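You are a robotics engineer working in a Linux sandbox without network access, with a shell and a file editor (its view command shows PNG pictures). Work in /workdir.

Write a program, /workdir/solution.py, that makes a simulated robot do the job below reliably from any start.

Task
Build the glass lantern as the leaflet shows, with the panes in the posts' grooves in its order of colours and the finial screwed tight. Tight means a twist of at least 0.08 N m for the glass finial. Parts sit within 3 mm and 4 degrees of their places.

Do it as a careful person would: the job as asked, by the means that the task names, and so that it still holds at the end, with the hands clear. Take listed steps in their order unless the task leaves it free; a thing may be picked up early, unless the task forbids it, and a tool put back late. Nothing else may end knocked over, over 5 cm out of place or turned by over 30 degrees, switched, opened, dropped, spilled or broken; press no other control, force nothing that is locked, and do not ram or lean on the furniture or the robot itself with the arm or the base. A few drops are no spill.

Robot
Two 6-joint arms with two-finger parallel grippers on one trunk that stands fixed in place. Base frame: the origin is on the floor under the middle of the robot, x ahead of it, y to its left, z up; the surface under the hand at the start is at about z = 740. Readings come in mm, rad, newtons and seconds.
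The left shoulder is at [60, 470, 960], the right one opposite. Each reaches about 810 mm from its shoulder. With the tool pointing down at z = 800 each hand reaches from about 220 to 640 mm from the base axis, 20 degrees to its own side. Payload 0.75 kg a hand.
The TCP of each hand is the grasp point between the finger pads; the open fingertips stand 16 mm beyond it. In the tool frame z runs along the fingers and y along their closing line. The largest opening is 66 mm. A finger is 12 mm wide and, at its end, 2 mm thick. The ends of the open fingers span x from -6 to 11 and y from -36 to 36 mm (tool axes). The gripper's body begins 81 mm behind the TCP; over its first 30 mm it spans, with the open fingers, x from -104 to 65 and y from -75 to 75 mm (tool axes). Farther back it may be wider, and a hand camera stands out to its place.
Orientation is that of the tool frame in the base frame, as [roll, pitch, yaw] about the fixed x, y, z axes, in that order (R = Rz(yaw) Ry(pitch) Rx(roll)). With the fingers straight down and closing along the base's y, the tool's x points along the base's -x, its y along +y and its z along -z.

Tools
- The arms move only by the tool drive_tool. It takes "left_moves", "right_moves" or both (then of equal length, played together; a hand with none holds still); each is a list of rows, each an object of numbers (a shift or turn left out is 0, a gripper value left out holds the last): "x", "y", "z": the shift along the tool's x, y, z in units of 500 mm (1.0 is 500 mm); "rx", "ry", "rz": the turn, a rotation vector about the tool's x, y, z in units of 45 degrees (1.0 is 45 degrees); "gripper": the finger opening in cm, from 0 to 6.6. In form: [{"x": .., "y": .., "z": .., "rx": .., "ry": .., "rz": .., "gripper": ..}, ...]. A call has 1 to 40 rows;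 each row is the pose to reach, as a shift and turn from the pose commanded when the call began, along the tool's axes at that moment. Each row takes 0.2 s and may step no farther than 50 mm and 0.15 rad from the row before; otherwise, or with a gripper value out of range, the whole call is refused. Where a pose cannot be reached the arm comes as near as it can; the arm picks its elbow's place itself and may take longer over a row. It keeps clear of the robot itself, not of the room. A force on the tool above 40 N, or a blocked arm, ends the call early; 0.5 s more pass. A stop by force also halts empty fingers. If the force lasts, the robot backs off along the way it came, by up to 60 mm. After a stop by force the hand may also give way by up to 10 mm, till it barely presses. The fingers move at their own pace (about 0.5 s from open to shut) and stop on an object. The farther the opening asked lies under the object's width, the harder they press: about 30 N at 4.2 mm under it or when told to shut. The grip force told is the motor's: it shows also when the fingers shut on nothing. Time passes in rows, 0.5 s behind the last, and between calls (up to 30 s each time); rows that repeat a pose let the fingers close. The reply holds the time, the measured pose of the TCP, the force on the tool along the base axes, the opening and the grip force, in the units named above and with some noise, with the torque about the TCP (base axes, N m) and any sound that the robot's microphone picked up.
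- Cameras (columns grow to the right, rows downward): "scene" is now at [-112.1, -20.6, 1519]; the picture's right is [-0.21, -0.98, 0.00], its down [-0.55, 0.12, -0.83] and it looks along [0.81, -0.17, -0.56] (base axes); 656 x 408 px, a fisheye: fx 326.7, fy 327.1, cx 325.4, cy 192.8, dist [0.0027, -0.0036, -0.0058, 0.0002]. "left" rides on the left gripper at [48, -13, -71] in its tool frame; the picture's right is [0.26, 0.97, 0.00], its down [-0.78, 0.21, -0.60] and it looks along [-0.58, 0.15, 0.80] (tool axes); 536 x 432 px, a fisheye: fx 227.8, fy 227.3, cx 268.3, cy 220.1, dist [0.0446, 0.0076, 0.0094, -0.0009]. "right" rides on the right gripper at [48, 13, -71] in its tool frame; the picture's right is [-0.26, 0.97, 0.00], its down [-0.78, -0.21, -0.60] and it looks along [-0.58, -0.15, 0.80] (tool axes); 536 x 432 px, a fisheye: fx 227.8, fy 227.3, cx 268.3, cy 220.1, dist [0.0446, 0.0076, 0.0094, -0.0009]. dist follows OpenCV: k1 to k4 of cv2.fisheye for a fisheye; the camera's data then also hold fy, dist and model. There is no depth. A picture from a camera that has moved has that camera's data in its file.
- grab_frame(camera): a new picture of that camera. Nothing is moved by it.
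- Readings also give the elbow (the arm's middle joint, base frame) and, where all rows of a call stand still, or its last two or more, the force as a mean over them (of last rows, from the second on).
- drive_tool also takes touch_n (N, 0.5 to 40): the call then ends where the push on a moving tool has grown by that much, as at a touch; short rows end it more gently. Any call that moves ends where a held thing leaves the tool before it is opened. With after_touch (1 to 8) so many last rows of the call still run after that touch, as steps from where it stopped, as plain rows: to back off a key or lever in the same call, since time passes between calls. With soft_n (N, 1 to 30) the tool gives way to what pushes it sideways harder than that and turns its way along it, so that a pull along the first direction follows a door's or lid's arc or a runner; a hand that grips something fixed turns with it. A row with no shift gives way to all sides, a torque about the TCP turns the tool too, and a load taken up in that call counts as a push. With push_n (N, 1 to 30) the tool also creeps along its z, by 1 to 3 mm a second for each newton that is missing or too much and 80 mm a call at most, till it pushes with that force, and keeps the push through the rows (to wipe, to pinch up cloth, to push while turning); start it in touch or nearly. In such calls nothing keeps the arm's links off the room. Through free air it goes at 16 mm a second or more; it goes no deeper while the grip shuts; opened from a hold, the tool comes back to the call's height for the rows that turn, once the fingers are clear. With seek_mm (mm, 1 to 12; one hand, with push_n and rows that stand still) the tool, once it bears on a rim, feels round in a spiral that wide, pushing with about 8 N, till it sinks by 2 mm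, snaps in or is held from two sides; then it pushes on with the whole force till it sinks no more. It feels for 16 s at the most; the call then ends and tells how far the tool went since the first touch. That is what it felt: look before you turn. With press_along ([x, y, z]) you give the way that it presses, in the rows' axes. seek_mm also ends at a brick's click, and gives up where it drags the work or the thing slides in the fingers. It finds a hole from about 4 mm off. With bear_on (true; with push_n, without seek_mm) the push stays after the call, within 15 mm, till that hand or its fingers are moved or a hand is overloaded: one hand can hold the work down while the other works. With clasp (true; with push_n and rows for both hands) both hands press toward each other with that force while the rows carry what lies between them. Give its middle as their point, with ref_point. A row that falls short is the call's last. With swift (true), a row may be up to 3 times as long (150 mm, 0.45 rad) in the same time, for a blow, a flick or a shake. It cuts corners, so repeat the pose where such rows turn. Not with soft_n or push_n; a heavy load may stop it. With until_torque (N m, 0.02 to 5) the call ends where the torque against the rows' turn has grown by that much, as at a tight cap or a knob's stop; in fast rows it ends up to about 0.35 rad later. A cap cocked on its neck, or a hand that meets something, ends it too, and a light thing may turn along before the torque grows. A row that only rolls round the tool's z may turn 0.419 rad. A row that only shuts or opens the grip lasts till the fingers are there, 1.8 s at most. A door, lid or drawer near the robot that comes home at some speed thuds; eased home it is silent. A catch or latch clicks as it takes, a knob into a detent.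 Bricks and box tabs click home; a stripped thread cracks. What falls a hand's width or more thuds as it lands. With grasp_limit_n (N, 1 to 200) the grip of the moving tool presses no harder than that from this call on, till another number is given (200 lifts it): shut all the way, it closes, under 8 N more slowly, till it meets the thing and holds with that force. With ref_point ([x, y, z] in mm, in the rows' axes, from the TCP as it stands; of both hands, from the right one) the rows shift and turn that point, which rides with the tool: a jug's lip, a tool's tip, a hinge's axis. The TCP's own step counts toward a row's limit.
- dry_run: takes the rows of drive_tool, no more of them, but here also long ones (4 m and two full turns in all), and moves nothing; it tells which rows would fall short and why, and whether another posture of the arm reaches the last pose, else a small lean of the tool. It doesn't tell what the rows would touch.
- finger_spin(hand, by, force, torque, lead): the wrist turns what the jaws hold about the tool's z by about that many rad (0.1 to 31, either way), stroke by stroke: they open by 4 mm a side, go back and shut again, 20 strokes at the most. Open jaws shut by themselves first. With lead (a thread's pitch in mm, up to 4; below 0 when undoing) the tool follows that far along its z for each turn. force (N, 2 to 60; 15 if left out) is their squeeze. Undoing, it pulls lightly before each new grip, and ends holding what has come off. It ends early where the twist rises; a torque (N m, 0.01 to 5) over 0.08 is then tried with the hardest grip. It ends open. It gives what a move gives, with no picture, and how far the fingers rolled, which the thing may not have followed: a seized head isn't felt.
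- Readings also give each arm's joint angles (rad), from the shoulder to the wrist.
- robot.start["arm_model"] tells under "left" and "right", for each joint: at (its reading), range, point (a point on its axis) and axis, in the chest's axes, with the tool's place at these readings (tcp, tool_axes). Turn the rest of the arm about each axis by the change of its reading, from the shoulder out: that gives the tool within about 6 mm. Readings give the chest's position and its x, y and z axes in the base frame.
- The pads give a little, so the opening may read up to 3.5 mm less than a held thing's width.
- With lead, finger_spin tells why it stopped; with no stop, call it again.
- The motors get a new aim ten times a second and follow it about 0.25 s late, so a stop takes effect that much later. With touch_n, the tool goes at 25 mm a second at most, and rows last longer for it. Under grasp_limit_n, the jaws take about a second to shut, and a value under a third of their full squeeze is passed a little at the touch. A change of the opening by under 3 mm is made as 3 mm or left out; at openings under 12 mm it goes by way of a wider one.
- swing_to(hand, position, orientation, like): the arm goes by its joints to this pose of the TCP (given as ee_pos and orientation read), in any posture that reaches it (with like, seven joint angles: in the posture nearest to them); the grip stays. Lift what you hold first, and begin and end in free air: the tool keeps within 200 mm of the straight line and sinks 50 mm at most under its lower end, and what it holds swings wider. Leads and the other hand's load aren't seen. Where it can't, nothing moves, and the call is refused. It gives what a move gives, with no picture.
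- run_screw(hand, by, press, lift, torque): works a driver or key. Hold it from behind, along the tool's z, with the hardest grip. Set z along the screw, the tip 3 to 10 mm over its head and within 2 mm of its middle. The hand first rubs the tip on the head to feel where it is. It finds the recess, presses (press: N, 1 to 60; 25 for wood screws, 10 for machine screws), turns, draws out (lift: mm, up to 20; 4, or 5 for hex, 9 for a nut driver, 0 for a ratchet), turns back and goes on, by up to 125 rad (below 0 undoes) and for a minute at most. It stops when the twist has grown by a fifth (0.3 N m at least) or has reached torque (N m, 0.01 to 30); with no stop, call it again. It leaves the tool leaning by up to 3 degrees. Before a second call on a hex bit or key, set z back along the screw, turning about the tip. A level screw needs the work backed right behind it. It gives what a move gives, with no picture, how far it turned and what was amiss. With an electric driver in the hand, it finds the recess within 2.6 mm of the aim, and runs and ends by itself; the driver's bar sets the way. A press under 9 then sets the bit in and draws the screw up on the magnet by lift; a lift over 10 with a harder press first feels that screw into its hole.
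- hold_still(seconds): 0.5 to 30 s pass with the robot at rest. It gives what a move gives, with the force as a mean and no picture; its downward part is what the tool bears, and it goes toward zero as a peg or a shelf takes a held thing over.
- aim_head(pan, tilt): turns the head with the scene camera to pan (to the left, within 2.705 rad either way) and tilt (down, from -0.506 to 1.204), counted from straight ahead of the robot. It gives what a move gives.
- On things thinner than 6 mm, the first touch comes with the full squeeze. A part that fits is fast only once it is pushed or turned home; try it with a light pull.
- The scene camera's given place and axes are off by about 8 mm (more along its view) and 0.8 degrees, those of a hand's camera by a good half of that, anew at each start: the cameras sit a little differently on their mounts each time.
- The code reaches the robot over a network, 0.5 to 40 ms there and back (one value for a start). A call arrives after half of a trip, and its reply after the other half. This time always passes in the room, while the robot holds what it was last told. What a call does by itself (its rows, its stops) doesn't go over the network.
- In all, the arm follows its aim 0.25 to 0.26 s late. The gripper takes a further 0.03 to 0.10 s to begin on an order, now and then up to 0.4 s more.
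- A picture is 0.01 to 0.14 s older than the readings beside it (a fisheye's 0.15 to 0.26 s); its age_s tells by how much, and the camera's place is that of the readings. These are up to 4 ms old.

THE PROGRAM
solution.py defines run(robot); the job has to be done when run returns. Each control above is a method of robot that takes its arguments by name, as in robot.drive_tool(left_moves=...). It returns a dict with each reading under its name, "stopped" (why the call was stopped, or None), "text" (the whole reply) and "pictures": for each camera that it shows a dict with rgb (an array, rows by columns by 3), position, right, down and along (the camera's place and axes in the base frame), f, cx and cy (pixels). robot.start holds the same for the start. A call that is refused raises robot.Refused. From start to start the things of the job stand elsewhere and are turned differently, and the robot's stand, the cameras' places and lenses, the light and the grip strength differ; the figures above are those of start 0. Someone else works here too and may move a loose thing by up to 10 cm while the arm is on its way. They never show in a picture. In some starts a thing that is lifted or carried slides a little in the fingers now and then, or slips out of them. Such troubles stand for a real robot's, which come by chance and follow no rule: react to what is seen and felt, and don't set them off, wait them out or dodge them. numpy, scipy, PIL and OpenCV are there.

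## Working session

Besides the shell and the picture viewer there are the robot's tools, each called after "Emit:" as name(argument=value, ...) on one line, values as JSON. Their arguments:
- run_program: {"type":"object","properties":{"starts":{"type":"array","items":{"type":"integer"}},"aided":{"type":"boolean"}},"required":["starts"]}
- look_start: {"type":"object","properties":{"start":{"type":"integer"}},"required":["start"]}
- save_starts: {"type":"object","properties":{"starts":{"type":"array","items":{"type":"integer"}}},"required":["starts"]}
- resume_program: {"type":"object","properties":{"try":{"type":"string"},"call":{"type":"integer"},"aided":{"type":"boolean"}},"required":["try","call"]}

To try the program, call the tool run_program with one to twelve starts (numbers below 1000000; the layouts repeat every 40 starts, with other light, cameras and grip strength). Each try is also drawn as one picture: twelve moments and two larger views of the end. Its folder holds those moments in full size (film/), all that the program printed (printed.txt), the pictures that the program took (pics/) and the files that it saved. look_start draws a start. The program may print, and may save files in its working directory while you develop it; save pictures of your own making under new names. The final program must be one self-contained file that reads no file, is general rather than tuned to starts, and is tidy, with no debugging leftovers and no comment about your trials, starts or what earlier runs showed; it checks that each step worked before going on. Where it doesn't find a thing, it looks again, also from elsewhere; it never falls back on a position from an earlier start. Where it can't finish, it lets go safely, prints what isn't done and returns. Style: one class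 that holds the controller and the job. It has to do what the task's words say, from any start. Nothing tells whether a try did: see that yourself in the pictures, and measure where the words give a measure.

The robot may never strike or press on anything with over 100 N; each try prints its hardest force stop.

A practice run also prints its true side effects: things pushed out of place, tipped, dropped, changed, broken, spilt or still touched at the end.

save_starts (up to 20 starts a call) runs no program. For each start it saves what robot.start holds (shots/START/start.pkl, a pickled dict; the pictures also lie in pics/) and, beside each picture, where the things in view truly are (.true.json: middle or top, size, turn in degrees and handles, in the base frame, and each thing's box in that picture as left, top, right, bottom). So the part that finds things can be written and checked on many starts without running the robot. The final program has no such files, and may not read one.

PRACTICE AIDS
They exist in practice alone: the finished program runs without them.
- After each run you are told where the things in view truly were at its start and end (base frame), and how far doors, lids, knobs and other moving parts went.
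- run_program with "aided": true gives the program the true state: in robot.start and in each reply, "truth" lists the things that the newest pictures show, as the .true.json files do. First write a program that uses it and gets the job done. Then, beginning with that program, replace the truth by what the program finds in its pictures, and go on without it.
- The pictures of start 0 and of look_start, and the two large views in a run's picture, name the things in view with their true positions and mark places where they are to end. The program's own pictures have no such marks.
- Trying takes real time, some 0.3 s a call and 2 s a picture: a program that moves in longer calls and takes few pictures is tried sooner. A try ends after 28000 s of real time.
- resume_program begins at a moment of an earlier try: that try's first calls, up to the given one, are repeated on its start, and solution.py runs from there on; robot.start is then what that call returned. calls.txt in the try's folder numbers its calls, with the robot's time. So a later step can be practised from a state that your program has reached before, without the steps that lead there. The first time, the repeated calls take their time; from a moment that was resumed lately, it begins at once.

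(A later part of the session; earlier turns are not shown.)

```bash
cd /workdir; cat src/b_state.py src/c_vision.py
```

```text
class LanternBuilder:
    """The controller and the job."""

    def __init__(self, robot):
        self.robot, self.reading = robot, robot.start
        self.random = np.random.default_rng(0)
        self.shapes, self.grasps = make_shapes(), make_grasps()
        self.nodes, self.cov = {}, np.zeros((0, 0))
        self.joints, self.aim, self.opening = {}, {}, {}
        self.doubtful, self.held = set(), None
        self.add("head", None, np.eye(4), (0, 0, 0, 0, 0, 0))
        self.add("scene", "head", np.eye(4), (6, 6, 10, 0.012, 0.012, 0.012))
        for hand in SIDE:
            self.add(f"{hand} shoulder", None, np.eye(4), (4, 4, 3, 0.001, 0.001, 0))
            self.add(f"{hand} arm", f"{hand} shoulder", np.eye(4), (0.02, 0.015, 0.015, 0.05, 0.03, 0.03))
            self.nodes[f"{hand} arm"].offset = np.zeros(6)
            self.add(f"{hand} tool", f"{hand} arm", np.eye(4), (0, 0, 0, 0, 0, 0))
            self.add(hand, f"{hand} tool", mount(hand), (3, 3, 5, 0.006, 0.006, 0.006))
        self.take(robot.start)

    # ------------------------------------------------------------------ what is known

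    def add(self, name, parent, pose, sigma, kind=None):
        """Enters a frame, whose pose is relative to its parent, with six uncertainties."""
        slot = slice(len(self.cov), len(self.cov) + 6)
        self.cov = np.pad(self.cov, (0, 6))
        self.nodes[name] = SimpleNamespace(parent=parent, pose=pose, slot=slot, offset=None, colour=None,
                                           shape=self.shapes.get(kind), grasps=self.grasps.get(kind), found=False)
        self.loosen(name, sigma)

    def loosen(self, name, sigma):
        slot = self.nodes[name].slot
        self.cov[slot, slot] += np.diag(np.square(sigma) + 1e-12)

    def reset(self, name, parent, pose, sigma):
        """Forgets what was known about a frame."""
        node = self.nodes[name]
        node.parent, node.pose = parent, pose
        self.cov[node.slot], self.cov[:, node.slot] = 0, 0
        self.loosen(name, sigma)

    def pose(self, name):
        if name is None:
            return np.eye(4)
        return self.pose(self.nodes[name].parent) @ self.nodes[name].pose

    def between(self, base, name):
        return inv(self.pose(base)) @ self.pose(name)

    def sensitivity(self, base, name):
        """How the errors in the filter move a frame, in its own axes, against another."""
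        out = np.zeros((6, len(self.cov)))
        for link, sign in ((name, 1), (base, -1)):
            while link is not None:
                node = self.nodes[link]
                if node.offset is None:
                    out[:, node.slot] += sign * adjoint(self.pose(link))
                else:
                    hand = link.split()[0]
                    _, points, axes = forward(hand, self.joints[hand] + node.offset)
                    out[:, node.slot] += sign * adjoint(self.pose(node.parent)) @ np.c_[np.cross(points, axes), axes].T
                link = node.parent
        return adjoint(inv(self.pose(name))) @ out

    def doubt(self, base, name):
        g = self.sensitivity(base, name)
        return g @ self.cov @ g.T

    def observe(self, base, name, pose, sigma):
        """Takes in that one frame has this pose in another."""
        shift = untwist(inv(self.between(base, name)) @ pose)
        self.correct(self.sensitivity(base, name), shift, np.diag(np.square(sigma)))

    def correct(self, g, shift, noise):
        """The filter's update for a measured shift, to which the errors contribute by g."""
        gain = self.cov @ g.T @ np.linalg.inv(g @ self.cov @ g.T + noise)
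        change, keep = gain @ shift, np.eye(len(self.cov)) - gain @ g
        self.cov = keep @ self.cov @ keep.T + gain @ noise @ gain.T
        for node in self.nodes.values():
            if node.offset is None:
                node.pose = node.pose @ twist(change[node.slot])
            else:
                node.offset += change[node.slot]
        self.place_arms()

    def attach(self, name, parent):
        """Lets a part ride with another frame from now on."""
        node, step = self.nodes[name], np.eye(len(self.cov))
        step[node.slot] = self.sensitivity(parent, name)
        node.pose, node.parent = self.between(parent, name), parent
        self.cov = step @ self.cov @ step.T

    def family(self, name):
        """A part and all that stand in it."""
        return [name] + [m for n, node in self.nodes.items() if node.parent == name for m in self.family(n)]

    def parts(self, without=()):
        return [n for n, node in self.nodes.items() if node.found and n not in without]

    def place_arms(self):
        for hand in SIDE:
            node = self.nodes[f"{hand} arm"]
            node.pose = forward(hand, self.joints[hand] + node.offset)[0]

    def take(self, reply):
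        """Takes in the robot's readings.  An arm that has moved has new play in its joints."""
        self.reading = reply
        for hand in SIDE:
            tool = frame(reply[f"{hand}_ee_pos"], Rotation.from_euler("xyz", reply[f"{hand}_orientation"]).as_rotvec())
            q = inverse(hand, tool)
            travel = np.abs(q - self.joints.get(hand, q + 1)).max()
            self.joints[hand], self.opening[hand] = q, reply[f"{hand}_grip_width"]
            if travel > 0.003:
                self.reset(f"{hand} tool", f"{hand} arm", np.eye(4), (0.5, 0.5, 0.5, 0.002, 0.002, 0.002))
                self.loosen(f"{hand} arm", np.full(6, 0.0007 * min(1.0, travel) ** 0.5))
        self.place_arms()
        return reply

    def solids(self, names):
        return [placed(body, self.pose(n)) for n in names for body in self.nodes[n].shape.solids]

    def robot_solids(self, camera):
        """What of the robot can block a camera's sight."""
        out = []
        for hand in SIDE:
            tool = self.pose(f"{hand} tool")
            out += [placed(body, tool) for body in finger_solids(self.opening[hand])]
            if hand != camera:
                out += [placed(body, tool) for body in gripper_solids(hand, OPEN)[-2:]]
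                _, points, _ = forward(hand, self.joints[hand])
                cube, spine = grid((-45, 45), (-45, 45), (-45, 45)), [*points[1:4], tool[:3, 3] - 130 * tool[:3, 2]]
                out += [solid(a + cube, b + cube) for a, b in zip(spine, spine[1:])]
        return out

    # ------------------------------------------------------------------ seeing

    def picture(self, camera):
        """A new picture, with maps of its colours and of the distance to edges of eight directions."""
        data = self.robot.grab_frame(camera=camera)["pictures"][camera]
        if camera == "scene":
            axes = Rotation.from_matrix(np.c_[data["right"], data["down"], data["along"]])
            self.nodes["head"].pose = frame(data["position"], axes.as_rotvec())
        rgb = cv2.GaussianBlur(np.asarray(data["rgb"], np.float32), (0, 0), 0.6)
        view = SimpleNamespace(camera=camera, dist=data["dist"], focal=np.array([data["f"], data["fy"]]),
                               centre=np.array([data["cx"], data["cy"]]), pose=self.pose(camera),
                               rgb=rgb, robot=self.robot_solids(camera))
        rows, columns = np.mgrid[:rgb.shape[0], :rgb.shape[1]]
        view.open = np.hypot(columns - data["cx"], rows - data["cy"]) < 1.13 * data["f"]
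        view.open[:4], view.open[-4:], view.open[:, :4], view.open[:, -4:] = False, False, False, False

        dx, dy = (cv2.Sobel(100 * np.log(rgb + 30), cv2.CV_32F, *d) for d in ((1, 0), (0, 1)))
        edge = cv2.Canny(dx.astype(np.int16), dy.astype(np.int16), 20, 36, L2gradient=True) > 0
        normal = 0.5 * np.arctan2(2 * (dx * dy).sum(2), (dx * dx - dy * dy).sum(2))
        view.gaps = np.stack([cv2.distanceTransform(
            np.uint8(~(edge & (np.abs(wrap(normal - i * np.pi / 8, np.pi)) < 0.4))), cv2.DIST_L2, 3) for i in range(8)])

        plain = rgb[view.open & (rgb.max(2) < 1.25 * rgb.min(2))]
        white = np.median(plain[plain[:, 1] > 0.6 * np.percentile(plain[:, 1], 95)], axis=0)
        logs = np.log((rgb + 4) / white)
        tint = np.dstack([logs.mean(2), logs[..., 0] - logs[..., 1], logs[..., 1] - logs[..., 2]])
        view.colours = {name: 1 / (1 + (np.square((tint - mean) / spread).sum(2) / 4) ** 2)
                        for name, (mean, spread) in COLOURS.items()}
        view.colours["glass"] = np.max([view.colours[c] for c in AROUND], axis=0)
        return view

    def marks(self, view, names, pose, spacing=3.0):
        """Edge points and coloured points of the parts that show if the first has this pose in the camera."""
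        eye, back = inv(pose)[:3, 3], inv(self.pose(names[0]))
        edges, paint = [], {}
        for name in names:
            node, m = self.nodes[name], back @ self.pose(name)
            edges.append(carry(m, node.shape.edges))
            for body in node.shape.outlines:
                corners = carry(m, body.corners)
                order = cv2.convexHull(np.float32(project(view, carry(pose, corners))), returnPoints=False)[:, 0]
                edges.append(rim(corners[order]))
            for colour, points in node.shape.paint.items():
                paint.setdefault(node.colour or colour, []).append(carry(m, points))
        edges = np.concatenate(edges)
        ends = project(view, carry(pose, edges))
        lengths = np.linalg.norm(ends[:, 1] - ends[:, 0], axis=1) + 1e-6
        points, runs = along(edges, lengths, int(np.clip(lengths.sum() / spacing, 30, 600)))

        own = [placed(body, back) for body in self.solids(names)]
        to_part = inv(view.pose @ pose)
        others = [placed(body, to_part) for body in self.solids(self.parts(names))]
        robot = [placed(body, to_part) for body in view.robot]

        def shows(p):
            inside = view.open[pixels(view, project(view, carry(pose, p)))]
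            return inside & ~hidden(eye, p, others, -0.3) & ~hidden(eye, p, robot, 1.5)

        facing = ~hidden(eye, points, own, -0.3)
        keep = facing & shows(points)
        paint = {colour: np.concatenate(p) for colour, p in paint.items()}
        return SimpleNamespace(points=points[keep], runs=runs[keep], share=keep.sum() / max(facing.sum(), 1),
                               paint={colour: p[shows(p)] for colour, p in paint.items()})

    def rate(self, view, marks, poses, slack, usable=None):
        """How well each of many poses fits, from 0 to 1, by edges within some pixels and by colour."""
        usable = view.open if usable is None else usable
        hits = count = 0
        for colour, points in marks.paint.items():
            at = pixels(view, project(view, carry(poses, points)))
            hits, count = hits + (view.colours[colour][at] * usable[at]).sum(1), count + usable[at].sum(1)
        by_colour = (hits + 0.15) / (count + 0.5)
        if slack is None:
            return by_colour, count
        step = slice(None, None, 1 + len(marks.points) // 160)
        uv = project(view, carry(poses, marks.points[step]))
        run = project(view, carry(poses, (marks.points + marks.runs)[step])) - uv
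        way = np.rint(np.arctan2(run[..., 1], run[..., 0]) * 8 / np.pi + 4).astype(int) % 8
        at = pixels(view, uv)
        by_edges = (usable[at] / (1 + np.square(view.gaps[(way,) + at] / slack))).sum(1) / (usable[at].sum(1) + 2)
        return 0.65 * by_edges + 0.35 * by_colour, count

    def anneal(self, rate, guesses, spread, slack):
        """Improves a crowd of guesses with ever finer steps; gives them back, the best first."""
        while True:
            scores = rate(guesses, max(slack, 1.2))
            order = np.argsort(-scores)
            if slack < 1.2:
                return guesses[order], scores[order]
            slack, spread, best = slack * 0.55, spread * 0.55, guesses[order[:50]]
            steps = self.random.normal(size=(500, guesses.shape[1])) @ spread.T
            guesses = np.r_[best, np.tile(best, (10, 1)) + steps]

    def edge_offsets(self, view, uv, normals, reach):
        """Pixels along each normal to the nearest clear edge, and that edge's strength."""
        steps = np.arange(-reach - 1.5, reach + 1.51, 0.5)
        profile = 0
        for aside in (-1, 0, 1):
            at = np.float32((uv + aside * normals[:, ::-1] * (-1, 1))[:, None] + steps[:, None] * normals[:, None])
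            profile = profile + cv2.remap(view.rgb, at[..., 0], at[..., 1], cv2.INTER_CUBIC) / 3
        profile = 100 * profile / (profile.mean(1, keepdims=True) + 30)
        slope, steps = np.linalg.norm(profile[:, 3:] - profile[:, :-3], axis=2) / 1.5, steps[1:-2] + 0.25
        peaks = np.where((slope[:, 1:-1] >= slope[:, :-2]) & (slope[:, 1:-1] > slope[:, 2:]), slope[:, 1:-1], 0)
        i, k = (np.sqrt(peaks) * np.exp(-np.square(steps[1:-1] / reach))).argmax(1), np.arange(len(uv))
        a, b, c = slope[k, i], slope[k, i + 1], slope[k, i + 2]
        return steps[i + 1] + np.clip(0.25 * (a - c) / np.minimum(a - 2 * b + c, -1e-6), -0.5, 0.5), peaks[k, i]

    def refine(self, view, marks, prior, doubt, shift):
        """Draws a pose (as a shift from the prior) onto the edges; also gives what the edges tell about it."""
        stiffness = np.linalg.inv(doubt)
        for reach in (3.0, 2.0, 1.5, 1.5):
            pose = prior @ twist(shift)
            uv = project(view, carry(pose, marks.points))
            run = project(view, carry(pose, marks.points + 0.1 * marks.runs)) - uv
            normals = run[:, ::-1] * (-1, 1) / (np.linalg.norm(run, axis=1)[:, None] + 1e-9)
            nudges = np.array([0.01, 0.01, 0.01, 1e-4, 1e-4, 1e-4])
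            moved = project(view, carry(pose @ twist(np.diag(nudges)), marks.points)) - uv
            slopes = ((moved * normals).sum(2) / nudges[:, None]).T
            offsets, strength = self.edge_offsets(view, uv, normals, reach)
            trust, step = np.clip((strength - 2.5) / 5, 0, 1), np.zeros(6)
            for _ in range(3):
                weights = trust / (1 + np.square((offsets - slopes @ step) / (0.45 * reach))) ** 2 / 0.8
                told = slopes.T @ (slopes * weights[:, None])
                step = np.linalg.solve(told + stiffness, slopes.T @ (weights * offsets) - stiffness @ shift)
            shift = shift + step
        return shift, told, np.mean((strength > 3) * np.exp(-np.square(offsets - slopes @ step)))

    def fit(self, view, marks, prior, doubt):
        """The best pose near the prior, or None if too little of the part is in sight."""
        if len(marks.points) < 12:
            return None
        spread = np.linalg.cholesky(doubt)
        stiffness = np.linalg.inv(doubt)
        uv = project(view, carry(np.r_[prior @ twist(spread.T), [prior]], marks.points))
        blur = np.sqrt(np.square(uv[:6] - uv[6]).sum((0, 2)).mean())

        def rate(shifts, slack):
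            return self.rate(view, marks, prior @ twist(shifts), slack)[0] - 0.004 * (shifts @ stiffness * shifts).sum(1)

        def settle(start):
            shift, told, quality = self.refine(view, marks, prior, doubt, start)
            colour, count = self.rate(view, marks, (prior @ twist(shift))[None], None)
            colour, surprise = colour[0] if np.any(count) else 0.5, shift @ stiffness @ shift
            return SimpleNamespace(shift=shift, told=told, quality=quality, colour=colour, surprise=surprise,
                                   score=quality + 0.3 * colour - 0.004 * surprise)

        best = settle(np.zeros(6))
        if blur > 1.0:
            guesses = 1.3 * self.random.normal(size=(int(min(150 * blur, 2000)), 6)) @ spread.T
            starts = list(self.anneal(rate, guesses, 0.8 * spread, 0.5 * blur)[0][[0, 10]])
            lengthwise = best.shift + np.outer(np.linspace(-3, 3, 90), np.eye(6)[2] * np.sqrt(doubt[2, 2]))
            starts.append(lengthwise[rate(lengthwise, 2.0).argmax()])
            best = max([best] + [settle(start) for start in starts], key=lambda f: f.score)
        return best

    def believe(self, view, name, prior, doubt, fit, floor):
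        """Puts a fit into the filter, which trusts it no better than the floor (mm)."""
        told = fit.told + 1e-3 * np.linalg.inv(doubt)
        noise = np.linalg.inv(told)
        measured = fit.shift + noise @ np.linalg.solve(doubt, fit.shift)
        g = self.sensitivity(view.camera, name)
        self.correct(g, measured, noise + np.diag(np.square([floor] * 3 + [floor / 100] * 3)))
        view.pose = self.pose(view.camera)

    def match(self, view, names, floor=0.1, jumped=False):
        """Measures parts as one body.  True if seen, False if missing, None if out of sight."""
        node = self.nodes[names[0]]
        prior, doubt = self.between(view.camera, names[0]), self.doubt(view.camera, names[0])
        marks = self.marks(view, names, prior)
        fit = self.fit(view, marks, prior, doubt) if marks.share > 0.25 else None
        if fit is None:
            return None
        if not jumped and (fit.quality < 0.55 or node.parent in TOOLS):
            jump = self.jump(names[0])
            other = self.fit(view, marks, prior, doubt + jump)
            if other.score > fit.score + 0.04 and other.quality > 0.5:
                self.note("jump", names[0], other.shift, fit.score, other.score)
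                node.pose = node.pose @ twist(jump @ np.linalg.solve(doubt + jump, other.shift))
                self.cov[node.slot, node.slot] += jump
                return self.match(view, names, floor, True)
        seen = fit.quality > 0.45 and fit.colour > 0.25 and fit.surprise < 60
        self.report(view, names[0], marks, fit, seen)
        if seen:
            self.believe(view, names[0], prior, doubt, fit, floor)
        return seen

    def jump(self, name):
        """How far a part may have gone unnoticed: slid between the fingers, been pushed, or rocked in its seat."""
        node = self.nodes[name]
        if node.parent in TOOLS:
            spread = adjoint(inv(node.pose) @ frame(PAD)) * (3, 0.3, 7, 0.01, 0.08, 0.01)
        elif node.parent is None:
            spread = np.diag((6, 6, 0, 0, 0, 0.06 * bool(node.shape.period)))
        else:
            spread = np.diag((1, 1, 2, 0.04, 0.04, 0.04))
        return spread @ spread.T

    def look(self, camera, *wanted):
        """Takes a picture and measures the large things in it, then the wanted parts.  Tells what was seen."""
        view = self.picture(camera)
        if camera in SIDE and self.doubt(camera, f"{camera} tool")[:3, :3].trace() > 9:
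            self.match_fingers(view)
        large = [n for n in LARGE if self.nodes[n].found and self.nodes[n].parent is None]
        if large and self.doubt(camera, large[0])[3:5, 3:5].trace() > 0.01 ** 2:
            self.match(view, [m for n in large for m in self.family(n)], 2.0)
        view.seen = {}
        for name in large:
            whole = name.endswith("stand")
            view.seen[name] = self.match(view, self.family(name) if whole else [name], 1.0 if whole else 0.1)
        for name in wanted:
            if name not in view.seen:
                view.seen[name] = self.match(view, [name])
        return view

    def report(self, *a):
        pass

    def match_fingers(self, view):
        """Measures how the camera sits on its hand, by the fingers in its picture."""
        tool, edges = f"{view.camera} tool", FINGER_EDGES + (0, self.opening[view.camera] / 2, 0)
        edges = np.r_[edges, edges * (1, -1, 1)]
        points, runs = along(edges, np.linalg.norm(edges[:, 1] - edges[:, 0], axis=1), 200)
        marks = SimpleNamespace(points=points, runs=runs, paint={}, share=1)
        prior, doubt = self.between(view.camera, tool), self.doubt(view.camera, tool)
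        fit = self.fit(view, marks, prior, doubt)
        self.report(view, tool, marks, fit, fit.quality > 0.4)
        if fit.quality > 0.4:
            self.believe(view, tool, prior, doubt, fit, 0.4)

    def search(self, name, views, near=None):
        """Looks for a part on the table, anywhere or about a place, in several pictures at once."""
        node, names = self.nodes[name], self.family(name)
        back, paint, edges = inv(self.pose(name)), {}, []
        for n in names:
            edges.append(carry(back @ self.pose(n), self.nodes[n].shape.edges))
            for colour, points in self.nodes[n].shape.paint.items():
                paint.setdefault(self.nodes[n].colour or colour, []).append(carry(back @ self.pose(n), points))
        edges = np.concatenate(edges)
        points, runs = along(edges, np.linalg.norm(edges[:, 1] - edges[:, 0], axis=1), 150 if node.shape.period else 24)
        marks = SimpleNamespace(points=points, runs=runs, paint={c: np.concatenate(p) for c, p in paint.items()})
        total = sum(len(p) for p in marks.paint.values())

        masks = []
        for view in views:
            covered = np.uint8(~view.open)
            for body in self.solids(self.parts(names)) + view.robot:
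                corners = carry(inv(view.pose), body.corners)
                pairs = corners[:, None] + np.linspace(0, 1, 4)[:, None, None, None] * (corners - corners[:, None])
                ahead = pairs[pairs[..., 2] > 5]
                if len(ahead):
                    cv2.fillConvexPoly(covered, cv2.convexHull(np.int32(project(view, ahead))), 1)
            masks.append(cv2.dilate(covered, np.ones((3, 3), np.uint8)) == 0)

        def rate(guesses, slack):
            poses = frame(guesses * (1, 1, 0) + (0, 0, TABLE), guesses * (0, 0, 1))
            rated = [self.rate(v, marks, inv(v.pose) @ poses, slack, m) for v, m in zip(views, masks)]
            return sum(s * n for s, n in rated) / (sum(n for _, n in rated) + 0.3 * total)

        step, period = (10, node.shape.period) if node.shape.period else (4, 0.1)
        xs, ys = np.arange(180, 790, step), np.arange(-520, 580, step)
        if near is not None:
            xs, ys = xs[np.abs(xs - near[0]) < 150], ys[np.abs(ys - near[1]) < 150]
        guesses = grid(xs, ys, heading(self.pose(name)) + np.arange(-period / 2, period / 2, 0.2))
        scores = np.concatenate([rate(part, None) for part in np.array_split(guesses, 1 + len(guesses) // 4000)])
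        guesses, scores = self.anneal(rate, guesses[np.argsort(-scores)[:800]], np.diag([step, step, 0.15]), 4.0)
        self.report_search(name, guesses, scores)
        if scores[0] < 0.3:
            return False
        x, y, yaw = guesses[0]
        self.reset(name, None, upright(x, y, TABLE, yaw), (12, 12, 0.2, 0.001, 0.001, 0.06 * bool(node.shape.period)))
        for n in names:
            self.nodes[n].found = True
        return True

    def report_search(self, *a):
        pass

    def enter_parts(self):
        """The parts of the kit, and how posts and panes stand in their stands."""
        for name in ("plinth", "roof", "post stand", "pane stand", "tea light", "finial"):
            self.add(name, None, np.eye(4), np.zeros(6), name)
        for name, x in zip(POSTS, (-82.5, -27.5, 27.5, 82.5)):
            self.add(name, "post stand", upright(x, 0, 8), (0.7, 0.7, 0.2, 0.012, 0.012, 0.03), "post")
        for name, (x, y, _) in zip(PANES, square(55.5, 39, 0)):
            self.add(name, "pane stand", upright(x, y, 6), (1.5, 1.0, 0.2, 0.03, 0.003, 0.015), "pane")
```

```bash
cd /workdir; cat src/d_move.py src/e_plan.py
```

```text
    # ------------------------------------------------------------------ moving

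    def angles(self, hand, tool=None):
        """True joint angles: the present ones, or those for a tool pose."""
        if tool is None:
            return self.joints[hand] + self.nodes[f"{hand} arm"].offset
        return inverse(hand, inv(self.pose(f"{hand} shoulder")) @ tool)

    def tool_at(self, hand, q):
        return self.pose(f"{hand} shoulder") @ forward(hand, q)[0]

    def tool(self, hand):
        return self.pose(f"{hand} tool")

    def send(self, hand, commands, grip=None, **options):
        """Plays commanded joint angles as rows."""
        back = inv(forward(hand, self.aim[hand])[0])
        rows = []
        for q in commands:
            step = untwist(back @ forward(hand, q)[0]) / np.repeat((500, np.pi / 4), 3)
            rows.append(dict(zip(("x", "y", "z", "rx", "ry", "rz"), step.tolist())))
            if grip is not None:
                rows[-1]["gripper"] = float(grip) / 10
        reply = self.take(self.robot.drive_tool(**{f"{hand}_moves": rows}, **options))
        self.aim[hand] = commands[-1]
        if reply["stopped"]:
            self.aim[hand] = self.joints[hand] - SAG
            raise Setback(reply["stopped"])

    def drive(self, hand, path, grip=None, free=True, pace=40.0, **options):
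        """Follows true joint angles.  Each joint is led by as much as it sticks, so that it gets there."""
        offset = self.nodes[f"{hand} arm"].offset
        at = before = self.joints[hand]
        commands = [self.aim[hand]]
        for q in path:
            change = q - offset - at
            goal = np.where(np.abs(change) > 0.0008, q - offset - SAG + STICK * np.sign(change), commands[-1])
            at = np.where(np.abs(change) > 0.0008, q - offset, at)
            last, count = commands[-1], 1
            while True:
                tools = [forward(hand, last + (goal - last) * i / count)[0] for i in range(count + 1)]
                steps = np.array([untwist(inv(a) @ b) for a, b in zip(tools, tools[1:])])
                need = max(np.linalg.norm(steps[:, :3], axis=1).max() / pace, np.linalg.norm(steps[:, 3:], axis=1).max() / 0.135)
                if need <= 1:
                    break
                count = max(count + 1, int(count * need))
            commands += [last + (goal - last) * (i + 1) / count for i in range(count)]
        commands = commands[1:] + commands[-1:]
        for start in range(0, len(commands), 40):
            self.send(hand, commands[start:start + 40], grip, **options)
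        if free:
            gain = np.clip(0.45 + 5 * np.abs(at - before).max(), 0, 1)
            self.aim[hand] = commands[-1] + gain * (self.joints[hand] - at)

    def line(self, hand, start, end, step=20.0):
        """Joint angles along a straight line between two tool poses."""
        shift = untwist(inv(start) @ end)
        count = int(max(np.linalg.norm(shift[:3]) / step, np.linalg.norm(shift[3:]) / 0.1)) + 1
        return [self.angles(hand, start @ twist(shift * (i + 1) / count)) for i in range(count)]

    def slide(self, hand, end, step=20.0, **options):
        self.drive(hand, self.line(hand, self.tool(hand), end, step), **options)

    def grip(self, hand, opening, **options):
        self.send(hand, [self.aim[hand]] * 3, opening, **options)
        return self.opening[hand]

    def room(self, hand, without=()):
        """The parts that an arm must keep off, and the one that it holds."""
        held = self.family(f"{hand} tool")[1:]
        names = self.parts(list(without) + held)
        cloud = np.concatenate([carry(self.pose(n), self.nodes[n].shape.cloud) for n in names])
        load = [placed(body, self.between(f"{hand} tool", n)) for n in self.parts() if n in held
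                for body in self.nodes[n].shape.solids]
        return SimpleNamespace(cloud=cloud, load=load)

    def clearance(self, hand, q, cloud, bodies):
        """Least distance of bodies on the tool, and of the arm itself, from points and from the table."""
        tool, points, _ = forward(hand, q)
        shoulder = self.pose(f"{hand} shoulder")
        tool, points = shoulder @ tool, carry(shoulder, points)
        near, least = carry(inv(tool), cloud), 60.0
        for body in bodies:
            within = near[((near > body.corners.min(0) - least) & (near < body.corners.max(0) + least)).all(1)]
            if len(within):
                least = min(least, (within @ body.faces[:, :3].T + body.faces[:, 3]).max(1).min())
            least = min(least, (body.corners @ tool[2, :3]).min() + tool[2, 3] - TABLE + 4)
        for a, b in ((points[2], points[3]), (points[3], tool[:3, 3] - 120 * tool[:3, 2])):
            t = np.clip((cloud - a) @ (b - a) / ((b - a) @ (b - a)), 0, 1)
            least = min(least, np.linalg.norm(cloud - a - t[:, None] * (b - a), axis=1).min() - 55, b[2] - TABLE - 55)
        return least

    def travel(self, hand, end, grip=None):
        """Goes to a tool pose through free air: straight in the joints, or else over the top."""
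        room, start = self.room(hand), self.angles(hand)
        goal = np.clip(self.angles(hand, end), JOINT_LOW, JOINT_HIGH)
        bodies = gripper_solids(hand, self.opening[hand]) + room.load
        needed = min(20, *(self.clearance(hand, q, room.cloud, bodies) - 3 for q in (start, goal)))

        def raised(q, height):
            return np.clip(self.angles(hand, upright(z=height) @ self.tool_at(hand, q)), JOINT_LOW, JOINT_HIGH)

        def drawn_in(q, share):
            return q + share * (self.angles(hand, self.parking(hand)) - q) * (0, 1, 1, 0, 0, 0)

        routes = [[]] + [[raised(start, h), raised(goal, h)] for h in (30, 60, 100, 150)]
        routes += [[raised(start, h), drawn_in(raised(start, h), 0.7), drawn_in(raised(goal, h), 0.7), raised(goal, h)]
                   for h in (60, 150)]
        best, best_gap = None, -np.inf
        for route in routes:
            stops = [start, *route, goal]
            gap = min(self.clearance(hand, a + (b - a) * t, room.cloud, bodies) for a, b in zip(stops, stops[1:])
                      for t in np.linspace(0, 1, 3 + int(np.abs(b - a).max() / 0.05)))
            if gap > best_gap:
                best, best_gap = stops, gap
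            if gap >= needed:
                break
        if best_gap < min(needed, 5):
            raise Setback("there is no free way for the arm")
        self.drive(hand, best[1:], grip)

    def parking(self, hand):
        return upright(260, 470 * SIDE[hand], 1050, -0.87 * SIDE[hand]) @ leaning(0.7)

    def park(self, hand):
        self.travel(hand, self.parking(hand))

    def unfold(self):
        """Takes both arms aside, out of the head's sight."""
        for hand in SIDE:
            self.aim[hand] = self.joints[hand] - SAG
            self.drive(hand, [self.angles(hand, self.parking(hand))], OPEN)
        self.take(self.robot.aim_head(pan=0.0, tilt=0.87))

    # ------------------------------------------------------------------ planning

    def ease(self, hand, tools, rise=0.0):
        """How far within the joints' ranges each tool pose is, also if raised.  Half a unit is plenty."""
        back = inv(self.pose(f"{hand} shoulder"))
        q = np.array([inverse(hand, back @ upright(z=z) @ tools) for z in {0.0, rise}])
        return np.minimum((np.minimum(q - JOINT_LOW, JOINT_HIGH - q) * (3, 4, 1, 3, 1.5, 3)).min((0, -1)), 0.55)

    def rate_grasps(self, hand, name, seats, rise):
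        """How good each grasp is for taking a part from where it is to each of the seats."""
        options = self.nodes[name].grasps
        ease = np.minimum(self.ease(hand, self.pose(name) @ options.poses, 35),
                          self.ease(hand, seats[..., None, :, :] @ options.poses, rise))
        return np.where(ease > 0.05, ease - 0.6 * options.cost, -1)

    def plan(self, name, seats, rise, bonus=0.0, steep=False):
        """The best hand, grasp and seat for which the gripper has room at both ends; None if there is none."""
        options, hands = self.nodes[name].grasps, list(SIDE)
        scores = np.array([self.rate_grasps(hand, name, seats, rise) for hand in hands])
        if steep:
            scores[..., options.cost > 0] = -1
        turns = np.abs(wrap(np.arctan2(seats[:, 1, 0], seats[:, 0, 0]) - heading(self.pose(name))))
        merit = np.where(scores > -1, scores + (bonus - 0.01 * turns)[:, None], -np.inf)
        cloud = self.room("left", self.family(name)).cloud

        def has_room(hand, tool):
            return self.clearance(hand, self.angles(hand, tool), cloud, gripper_solids(hand, options.opening)) > 4

        for _ in range(400):
            i, j, k = np.unravel_index(merit.argmax(), merit.shape)
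            hand, grasp = hands[i], options.poses[k]
            if merit[i, j, k] == -np.inf:
                break
            if not has_room(hand, self.pose(name) @ grasp):
                merit[i, :, k] = -np.inf
            elif has_room(hand, seats[j] @ grasp):
                return SimpleNamespace(name=name, hand=hand, grasp=grasp, seat=seats[j], score=scores[i, j, k])
            merit[i, j, k] = -np.inf
        return None

    def gaps(self, name, places, others):
        """How far a part in each of these places would be from the others."""
        cloud = np.concatenate([carry(self.pose(n), self.nodes[n].shape.cloud[::2]) for n in others])
        half = np.abs(self.nodes[name].shape.cloud[:, :2]).max(0)
        return np.array([(np.abs((cloud - m[:3, 3]) @ m[:3, :2]) - half).max(1).min() for m in places])

    def on_table(self, name, places):
        corners = carry(places, square(*np.abs(self.nodes[name].shape.cloud[:, :2]).max(0), 0))
        return (corners[..., 0] > np.polyval(self.front, corners[..., 1])).all(1)

    def plan_site(self):
        """Where the plinth should stand for both arms to build on it; None if it may stay."""
        x, y, yaw = grid(np.arange(290, 420, 12), np.arange(-120, 80, 12), np.arange(9) * QUARTER / 9).T
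        sites = upright(x, y, TABLE, yaw)
        fixed = self.gaps("plinth", sites, self.family("post stand") + self.family("pane stand"))
        sites = np.r_[[self.pose("plinth")], sites[self.on_table("plinth", sites) & (fixed > 15)]]

        def loss(name, seats, rise, hand):
            return np.square(0.55 - self.rate_grasps(hand, name, sites[:, None] @ seats, rise).max(-1))

        posts = [loss(name, POST_SEATS, 35, "left") for name in POSTS]
        panes = [loss(self.pane(c), PANE_SEATS, 125, "right").reshape(-1, 4, 2).min(2) for c in AROUND]
        total = np.min([sum(posts[i][:, k] for i, k in enumerate(order)) for order in permutations(range(4))], 0)
        total += np.min([sum(panes[i][:, (i + k) % 4] for i in range(4)) for k in range(4)], 0)
        total += np.minimum(*(loss("roof", ROOF_SEATS, 25, hand).min(1) for hand in SIDE))
        total += 3 * np.square(0.55 - np.maximum(*(self.ease(hand, sites @ upright(z=205) @ leaning(0)) for hand in SIDE)))
        total[1:] += 0.1 + 0.08 * sum(self.gaps("plinth", sites[1:], [name]) < 15 for name in LOOSE)
        self.report_site(sites, total)
        return sites[total.argmin()] if total.argmin() else None

    def plan_aside(self, name, site, seats):
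        """Takes a loose part to a free place, off the plinth's site, from where it can well be fitted."""
        x, y, yaw = grid(np.arange(280, 600, 25), np.arange(-400, 401, 25), np.arange(4) * QUARTER).T
        places = upright(x, y, TABLE, yaw)
        half = np.abs(self.nodes[name].shape.cloud[:, :2]).max()
        gaps = np.minimum(self.gaps(name, places, self.parts([name])), np.hypot(x - site[0, 3], y - site[1, 3]) - 85 - half)
        keep = self.on_table(name, upright(-15) @ places) & (gaps > 15)
        steep = self.nodes[name].grasps.poses[self.nodes[name].grasps.cost < 0.02]
        use = np.max([np.minimum(self.ease(hand, places[keep, None] @ steep).max(1),
                                 self.ease(hand, site @ seats[:, None] @ steep).max()) for hand in SIDE], 0)
        return self.plan(name, places[keep], 30, 2 * use + 0.005 * np.minimum(gaps[keep], 50))

    def report_site(self, *a):
        pass

    def pane(self, colour):
        return next(name for name in PANES if self.nodes[name].colour == colour)

    def plan_post(self, posts, sockets):
        """The post to fit next: the hardest one of the best pairing of posts and sockets."""
        seats = self.pose("plinth") @ POST_SEATS
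        score = {name: np.max([self.rate_grasps(hand, name, seats, 35) for hand in SIDE], (0, -1)) for name in posts}
        pairings = [list(zip(posts, order)) for order in permutations(sockets)]
        for pairs in sorted(pairings, key=lambda pairs: sum((0.55 - score[name][k]) ** 2 for name, k in pairs)):
            for name, k in sorted(pairs, key=lambda pair: score[pair[0]][pair[1]]):
                plan = self.plan(name, seats[[k]], 35)
                if plan and plan.score > min(score[name][k] - 0.1, 0.3):
                    return plan
        return None
```

```bash
cd /workdir; cat src/f_find.py src/g_handle.py
```

```text
    # ------------------------------------------------------------------ finding

    def survey(self):
        """Finds the table's edge and all parts, and tells the panes' colours and the posts' grooves."""
        self.enter_parts()
        self.unfold()
        views = [self.picture("scene")]
        for name in LARGE:
            if self.search(name, views):
                self.match(views[0], self.family(name), 1.0)
        views += [self.look(hand) for hand in SIDE]
        for name in SMALL:
            self.search(name, views)
        self.read_front(views[0])
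        self.read_colours(views + [self.inspect("right", "pane stand", 0.0)])
        self.park("right")
        votes = sum(self.read_grooves(self.inspect("left", "post stand", side)) for side in (-0.7, 0.7))
        for name, vote in zip(POSTS, votes):
            self.nodes[name].pose = self.nodes[name].pose @ QUARTERS[vote.argmax()]
        self.report_votes(votes)

    def report_votes(self, *a):
        pass

    def inspect(self, hand, name, side):
        """Looks at a stand from above its front, and from this far round to the side."""
        stand = self.pose(name)
        yaw, tilt, distance = grid(wrap(heading(stand) - QUARTER, np.pi) + side + np.linspace(-0.4, 0.4, 5),
                                   (0.3, 0.5, 0.7), (170, 210, 250)).T
        tools = upright(*stand[:2, 3], TABLE + 60, yaw) @ leaning(tilt) @ upright(z=-distance)
        merit = self.ease(hand, tools) - 0.002 * distance - 0.3 * np.abs(yaw - yaw.mean()) - 0.1 * tilt
        self.travel(hand, tools[np.where(tools[:, 2, 3] > TABLE + 200, merit, -np.inf).argmax()], OPEN)
        return self.look(hand, *[n for n in SMALL if self.nodes[n].found])

    def read_front(self, view):
        """The table's front edge as a line x(y): the middle one of the lines through its steps from dark to bright."""
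        xs, ys = np.arange(170, 330, 2.0), np.arange(-400, 401, 40.0)
        at = pixels(view, project(view, carry(inv(view.pose), grid(xs, ys, (TABLE,)))))
        tone = view.rgb[at].mean(1).reshape(len(xs), -1)
        edge = xs[2:-2][(tone[4:] - tone[:-4]).argmax(0)]
        slope = np.median((edge[10:] - edge[:-10]) / (ys[10:] - ys[:-10]))
        self.front = (slope, np.median(edge - slope * ys))

    def read_colours(self, views):
        votes = np.zeros((4, 4))
        for view, (i, name) in product(views, enumerate(PANES)):
            pose = inv(view.pose) @ self.pose(name)
            at = pixels(view, project(view, carry(pose, self.marks(view, [name], pose).paint["glass"])))
            votes[i] += [view.colours[colour][at].sum() for colour in AROUND]
        best = max(permutations(range(4)), key=lambda order: votes[range(4), order].sum())
        for name, k in zip(PANES, best):
            self.nodes[name].colour = AROUND[k]
        self.report_votes(votes)

    def read_grooves(self, view, names=POSTS):
        """For each post, what speaks for its being turned on by none, one, two or three quarters."""
        votes = np.zeros((len(names), 4))
        for (i, name), k in product(enumerate(names), range(4)):
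            node = self.nodes[name]
            kept, node.pose = node.pose, node.pose @ QUARTERS[k]
            prior = self.between(view.camera, name)
            marks = self.marks(view, [name], prior)
            fit = self.fit(view, marks, prior, self.doubt(view.camera, name))
            votes[i, k], node.pose = len(marks.points) * (fit.quality - 0.45) if fit else 0, kept
        return votes

    def find(self, hand, name):
        """Measures a part with the hand's camera."""
        if not self.look(hand, name).seen[name]:
            self.doubtful.add(name)
            raise Setback(f"the {name} is not seen where it should be")

    def review(self):
        """Looks the table over afresh, with both arms aside, and searches for what is not where it was."""
        views = [self.look(camera, *[n for n in SMALL if self.nodes[n].parent is None]) for camera in ("scene", *SIDE)]
        for name in LARGE + SMALL:
            if self.nodes[name].parent is None:
                seen = [view.seen[name] for view in views]
                if name in self.doubtful or seen.count(True) <= seen.count(False):
                    if not self.search(name, views):
                        raise Setback(f"the {name} cannot be found")
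        self.doubtful.clear()

    # ------------------------------------------------------------------ handling

    def is_parked(self, hand):
        return np.linalg.norm((self.tool(hand) - self.parking(hand))[:3, 3]) < 80

    def call_in(self, hand):
        """Makes way for a hand."""
        for other in SIDE:
            if other != hand and not self.is_parked(other):
                self.park(other)

    def pick(self, plan):
        """Takes a part as planned and lifts it clear."""
        hand, name, options = plan.hand, plan.name, self.nodes[plan.name].grasps

        def goal(height):
            return upright(z=height) @ self.pose(name) @ plan.grasp

        self.call_in(hand)
        self.travel(hand, goal(35) @ upright(z=-50), options.opening)
        for height in (32, 0):
            self.find(hand, name)
            self.slide(hand, goal(height), 10)
        for _ in range(3):
            self.find(hand, name)
            if np.abs((self.tool(hand) - goal(0))[:3, 3]).max() < 1.5:
                break
            self.slide(hand, goal(0))
        self.note("pick", name, untwist(inv(goal(0)) @ self.tool(hand)))
        width = self.grip(hand, 0)
        self.note("width", width, self.reading[f"{hand}_grip_force"])
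        if not options.width - 4 < width < options.width + 2:
            raise Setback(f"the fingers did not close on the {name}")
        plan.origin = self.nodes[name].parent, self.nodes[name].pose
        self.held = plan
        self.attach(name, f"{hand} tool")
        self.loosen(name, (1, 1, 0.5, 0.015, 0.015, 0.02))
        self.slide(hand, upright(z=35) @ self.tool(hand), 5)
        self.check_hold(hand, name, 1.5)

    def note(self, *a):
        pass

    def check_hold(self, hand, name, play):
        """Measures a part in the hand, where it may have slid by about so much."""
        self.loosen(name, np.multiply(play, (1, 1, 1, 0.012, 0.012, 0.012)))
        self.find(hand, name)

    def steer(self, hand, name, poses, step=1.5, **options):
        """Moves the held part through these poses."""
        tools = [self.tool(hand)] + [pose @ self.between(name, f"{hand} tool") for pose in poses]
        self.drive(hand, [q for a, b in zip(tools, tools[1:]) for q in self.line(hand, a, b, step)], **options)

    def bring(self, hand, name, pose):
        self.travel(hand, pose @ self.between(name, f"{hand} tool"))
        self.check_hold(hand, name, 0.7)

    def release(self, hand, name, parent):
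        """Lets go of a part that stands on the table or the parent, and draws the hand away."""
        self.attach(name, parent)
        self.held = None
        self.grip(hand, self.nodes[name].grasps.opening)
        self.loosen(name, (1, 1, 1.5, 0.02, 0.02, 0.02))
        self.slide(hand, upright(z=35) @ self.tool(hand), 6)

    def shift(self, plan):
        """Moves a part to another place on the table."""
        hand, name = plan.hand, plan.name
        self.pick(plan)
        self.bring(hand, name, upright(z=25) @ plan.seat)
        self.steer(hand, name, [upright(z=4) @ plan.seat], 10)
        self.steer(hand, name, [upright(z=-3) @ plan.seat], free=False)
        self.release(hand, name, None)
        x, y, yaw = *self.pose(name)[:2, 3], heading(self.pose(name))
        self.observe(None, name, upright(x, y, TABLE, yaw), (1e3, 1e3, 0.2, 0.001, 0.001, 1e3))
        self.find(hand, name)

    def dock(self, hand, name, seat, depth, tilt, sweep, corner):
        """Sets the held part in a close fit (seat: in the plinth's frame).

        It is tipped so that one corner dips into the opening and is swept against the wall there."""
        way = np.array([np.cos(corner), np.sin(corner), 0])

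        def at(aside, height, share=1.0):
            turn = share * tilt * np.cross((0, 0, 1), way)
            return self.pose("plinth") @ seat @ frame(aside * way + (0, 0, depth + height), turn)

        def error():
            return untwist(inv(self.pose("plinth") @ seat) @ self.pose(name))

        for height in (10, 5):
            self.steer(hand, name, [at(-sweep, height)], 8)
            self.find(hand, name)
        self.note("dock", name, untwist(inv(at(-sweep, 5)) @ self.pose(name)))
        self.steer(hand, name, [at(-sweep, -2), at(0.8 * sweep, -3.5), at(0.5 * sweep, -6)], free=False)
        self.note("swept", error())
        self.loosen("plinth", (1, 1, 0, 0, 0, 0.01))
        self.check_hold(hand, name, 1.0)
        self.note("seen", error())
        if error()[2] > depth - 2:
            return False
        self.steer(hand, name, [at(0, -min(depth, 8), 0), at(0, -depth - 2, 0)], free=False)
        self.note("home", error())
        return error()[2] < 2.5
```

```bash
cd /workdir; cat src/h_job.py dev/dbg.py dev/xc.py dev/x5.py dev/mk.sh dev/sh.py dev/rv.py
```

```text
    # ------------------------------------------------------------------ the job

    def lay_out(self):
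        site = self.plan_site()
        if site is not None:
            for name in LOOSE:
                if self.gaps("plinth", [site], [name])[0] < 15:
                    self.shift(self.plan_aside(name, site, SEATS[name]))
            self.shift(self.plan("plinth", site @ QUARTERS, 30))

    def insert(self, plan, depth, tilt, sweep):
        hand, name = plan.hand, plan.name
        seat = inv(self.pose("plinth")) @ plan.seat
        self.pick(plan)
        self.bring(hand, name, self.pose("plinth") @ seat @ upright(z=depth + 25))
        corners = np.arange(0.5, 4) * QUARTER
        turns = tilt * np.c_[-np.sin(corners), np.cos(corners), 0 * corners]
        ease = self.ease(hand, self.pose("plinth") @ seat @ frame((0, 0, depth), turns) @ plan.grasp)
        for corner in np.tile(corners[np.argsort(-ease)[:2]], 3):
            self.note("corner", corner, heading(plan.grasp @ leaning(0)), ease * 100)
            if self.dock(hand, name, seat, depth, tilt, sweep, corner):
                break
            self.slide(hand, upright(z=12) @ self.tool(hand), 4)
            self.check_hold(hand, name, 0.7)
        else:
            raise Setback(f"the {name} does not go in")
        self.release(hand, name, "plinth")
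        self.find(hand, name)
        self.note("seated", name, untwist(inv(seat) @ self.nodes[name].pose))

    def fit_light(self):
        self.insert(self.plan("tea light", self.pose("plinth") @ LIGHT_SEATS, 30), 6, 0.12, 3.0)

    def fit_post(self):
        posts = [name for name in POSTS if self.nodes[name].parent != "plinth"]
        taken = [round(heading(self.nodes[name].pose) / QUARTER) % 4 for name in POSTS if name not in posts]
        self.insert(self.plan_post(posts, [k for k in range(4) if k not in taken]), TENON, 0.2, 4.0)

    def recover(self):
        """Gets the hands clear after a setback and finds out where things are now."""
        plan = self.held
        if plan and self.opening[plan.hand] < self.nodes[plan.name].grasps.width - 4:
            self.held = None
            self.reset(plan.name, *plan.origin, (2, 2, 0.5, 0.02, 0.02, 0.03))
            self.doubtful.add(plan.name)
        for hand in SIDE:
            if not self.is_parked(hand):
                if not self.held:
                    self.grip(hand, min(self.opening[hand] + 16, OPEN))
                self.slide(hand, upright(z=40) @ self.tool(hand), 8)
                self.park(hand)
        self.review()

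    def attempt(self, step):
        for _ in range(4):
            try:
                return step()
            except Setback as trouble:
                self.note("SETBACK", trouble)
                self.recover()
        raise Setback("gave up")



import pickle, time, traceback
np.set_printoptions(precision=1, suppress=True, linewidth=200)
class Spy:
    def __init__(s, robot, b):
        s._r, s._b, s.start, s.Refused = robot, b, robot.start, robot.Refused
    def __getattr__(s, n):
        def call(**kw):
            r = getattr(s._r, n)(**kw); b = s._b; b.calls += 1
            if 'truth' in r and r['truth']: b.truth = r['truth']
            if n == 'grab_frame': b.rgb = r['pictures'][kw['camera']]['rgb']; b.data = r['pictures'][kw['camera']]
            elif r.get('stopped') or any(k in kw for k in ('push_n','touch_n','lead','until_torque')) or any(w in r['text'] for w in ('short','ound','slid')):
                t = r['text']; b.say('REPLY', n, {k: v for k, v in kw.items() if 'moves' not in k}, r.get('stopped'), '|', ' '.join(l for l in t.split('\n') if not l.startswith(('clock','left_','right_','chest','head')))[:500])
            return r
        return call
class Dbg(LanternBuilder):
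    def __init__(s, robot):
        s.calls = 0; s.f = open('dbg.txt', 'w'); s.n = 0; s.truth = []; s.notes = []
        super().__init__(Spy(robot, s))
    def say(s, *a): print(f'[{s.calls} {s.reading["clock"]:.0f}s]', *a, file=s.f, flush=True)
    def report(s, v, n, m, ft, seen):
        s.notes.append(f"{n} {len(m.points)} q{ft.quality:.2f} c{ft.colour:.2f} s{ft.surprise:.0f}{'' if seen else ' NO'}")
    def report_search(s, n, g, sc): s.say('search', n, g[0], round(sc[0], 2))
    def report_votes(s, v): s.say('votes', v.round().astype(int).tolist())
    def note(s, *a): s.say('NOTE', *[np.r_[x[:3], np.degrees(x[3:])] if isinstance(x, np.ndarray) and x.shape == (6,) else round(x, 2) if isinstance(x, float) else x for x in a], 'F', *[s.force(h) for h in SIDE if np.linalg.norm((s.tool(h) - s.parking(h))[:3, 3]) > 80])
    def picture(s, camera):
        v = super().picture(camera); v.data = s.data; s.n += 1; v.n = s.n
        v.before = pickle.dumps(dict(nodes={k: SimpleNamespace(**{**vars(n), 'shape': None}) for k, n in s.nodes.items()}, cov=s.cov, joints=s.joints, opening=s.opening))
        return v
    def look(s, camera, *w, **k):
        v = super().look(camera, *w, **k); s.show(v); return v
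    def show(s, v):
        s.say('look', v.n, v.camera, ', '.join(s.notes)); s.notes = []
        pts = [project(v, carry(P, s.marks(v, [n], P).points)) for n in s.parts() for P in [s.between(v.camera, n)]]
        pickle.dump(dict(data=v.data, camera=v.camera, before=v.before, pts=np.concatenate(pts), truth=s.truth, poses={n: s.pose(n) for n in s.nodes}), open(f'v{v.n:03d}.pkl', 'wb'))
    def rel(s, base, name):
        d = untwist(s.between(base, name)); return np.r_[d[:3], np.degrees(d[3:])]
    def tr(s, key):
        return [(t['centre'], t['yaw'], t['tilt']) for t in s.truth if key in t['name']]
    def force(s, h): return np.array(s.reading[h + '_ft_force'])
    def dump(s):
        pickle.dump({k: v for k, v in vars(s).items() if k not in ('robot', 'f', 'rgb', 'data', 'log', 'reading')}, open(f'state{s.calls}.pkl', 'wb')); s.say('DUMP', s.calls)
    def load(s, path):
        vars(s).update(pickle.load(open('/workdir/runs/' + path, 'rb')))
        s.shapes, s.grasps = make_shapes(), make_grasps()
        for n, node in s.nodes.items():
            kind = n if n in s.shapes else n.split()[0]
            node.shape, node.grasps = s.shapes.get(kind), s.grasps.get(kind)
def run(robot):
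    b = Dbg(robot); b.log = []
    try: job(b)
    except Exception: b.say(traceback.format_exc()); print(traceback.format_exc()[-300:])
    pickle.dump(b.log, open('log.pkl', 'wb'))
def aim_at(h, p, dist, az, tilt):
    R = upright(yaw=az) @ leaning(tilt); return frame(np.array(p) - dist * R[:3, 2]) @ R
def azim(h, p): return np.arctan2(p[1] - 470 * SIDE[h], p[0] - 60)
def deg(d): return np.r_[d[:3], np.degrees(d[3:])]
def grooves(b, h):
    v = b.picture(h)
    for n in POSTS:
        base = b.nodes[n].pose.copy(); q = []
        for k in range(4):
            b.nodes[n].pose = base @ upright(yaw=k * QUARTER)
            pr = b.between(h, n); f = b.fit(v, b.marks(v, [n], pr), pr, b.doubt(h, n)); q.append(f.quality if f else 0)
        b.nodes[n].pose = base @ upright(yaw=int(np.argmax(q)) * QUARTER)
        b.say(n, np.round(np.array(q) * 100), b.pose(n)[:3, 3], np.degrees(heading(b.pose(n))))
    b.show(v)
def job(b):
    b.survey(); b.say('front', b.front, [(n, round(np.degrees(heading(b.pose(n))))) for n in POSTS], [b.nodes[n].colour for n in PANES], b.tr('corner post')); b.dump()
    b.lay_out(); b.dump()
    b.fit_light(); b.dump()
    for i in range(4): b.fit_post(); b.dump()
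#!/bin/bash
cd /workdir; cat src/[a-z]_*.py dev/dbg.py $1 > solution.py; python -m py_compile solution.py && wc -l solution.py
# sh.py run cols scale [crop x0,y0,x1,y1] ids... : overlays
import sys,pickle,cv2,numpy as np
from montage import montage
run,cols,sc=sys.argv[1],int(sys.argv[2]),float(sys.argv[3]); ims=[]; crop=None; raw=False
for a in sys.argv[4:]:
    if a=='raw': raw=not raw; continue
    if ',' in a: crop=[int(x) for x in a.split(',')]; continue
    d=pickle.load(open(f'/workdir/runs/{run}/v{int(a):03d}.pkl','rb'))
    im=cv2.resize((255*(d['data']['rgb'][:,:,::-1]/255.)**.7).astype(np.uint8),None,fx=sc,fy=sc,interpolation=cv2.INTER_CUBIC)
    if not raw:
        for u in (d['pts']+.5)*sc-.5: cv2.circle(im,(int(u[0]*16),int(u[1]*16)),10,(255,0,255),-1,cv2.LINE_AA,4)
    if crop: im=np.ascontiguousarray(im[int(crop[1]*sc):int(crop[3]*sc),int(crop[0]*sc):int(crop[2]*sc)])
    cv2.putText(im,a,(4,16),0,.6,(0,255,255),2); ims.append(im)
montage(ims,cols,'/workdir/tmp/m.png')
# reload a recorded look offline
import sys,glob,json,pickle,time
src=''.join(open(f).read() for f in sorted(glob.glob('/workdir/src/[a-z]_*.py'))); exec(compile(src,'src','exec'))
np.set_printoptions(precision=2,suppress=True,linewidth=200)
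ST=pickle.load(open('/workdir/shots/0/start.pkl','rb'))
def deg(d): return np.r_[d[:3],np.degrees(d[3:])]
def load(run,i,after=False):
    d=pickle.load(open(f'/workdir/runs/{run}/v{i:03d}.pkl','rb')); s=pickle.loads(d['before'])
    b=LanternBuilder(SimpleNamespace(start=ST,grab_frame=lambda camera:{'pictures':{camera:d['data']}})); vars(b).update(s)
    for n,node in b.nodes.items():
        kind=n if n in b.shapes else n.split()[0]; node.shape,node.grasps=b.shapes.get(kind),b.grasps.get(kind)
        if after: node.pose=inv(d['poses'][node.parent])@d['poses'][n] if node.parent else d['poses'][n]
    b.log=[]; b.report=lambda v,n,m,ft,seen: b.log.append(f"{n} {len(m.points)} q{ft.quality:.2f} c{ft.colour:.2f} s{ft.surprise:.0f}{'' if seen else ' NO'}")
    b.note=lambda *a: b.log.append(' '.join(str(deg(x).round(1) if np.shape(x)==(6,) else round(x,2) if isinstance(x,float) else x) for x in a))
    b.d=d; return b,d['camera']
def draw(b,view,sc=2,crop=None,names=None,gamma=.7):
    im=cv2.resize((255*(b.d['data']['rgb'][:,:,::-1]/255.)**gamma).astype(np.uint8),None,fx=sc,fy=sc,interpolation=cv2.INTER_CUBIC)
    for n in b.parts() if names is None else names:
        P=b.between(view.camera,n); m=b.marks(view,[n],P)
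        for u in (project(view,carry(P,m.points))+.5)*sc-.5: cv2.circle(im,(int(u[0]*16),int(u[1]*16)),12,(255,0,255),-1,cv2.LINE_AA,4)
    if isinstance(crop,tuple):
        n,z,r=crop; c=project(view,carry(b.between(view.camera,n),np.array([[0,0,z]])))[0]; c=np.clip(c,r,np.array(view.open.shape[::-1])-r).astype(int); crop=[*(c-r),*(c+r)]
    if crop: im=np.ascontiguousarray(im[int(crop[1]*sc):int(crop[3]*sc),int(crop[0]*sc):int(crop[2]*sc)])
    return im
from montage import montage
def show(ims,cols): montage(ims,cols,'/workdir/tmp/m.png')
```

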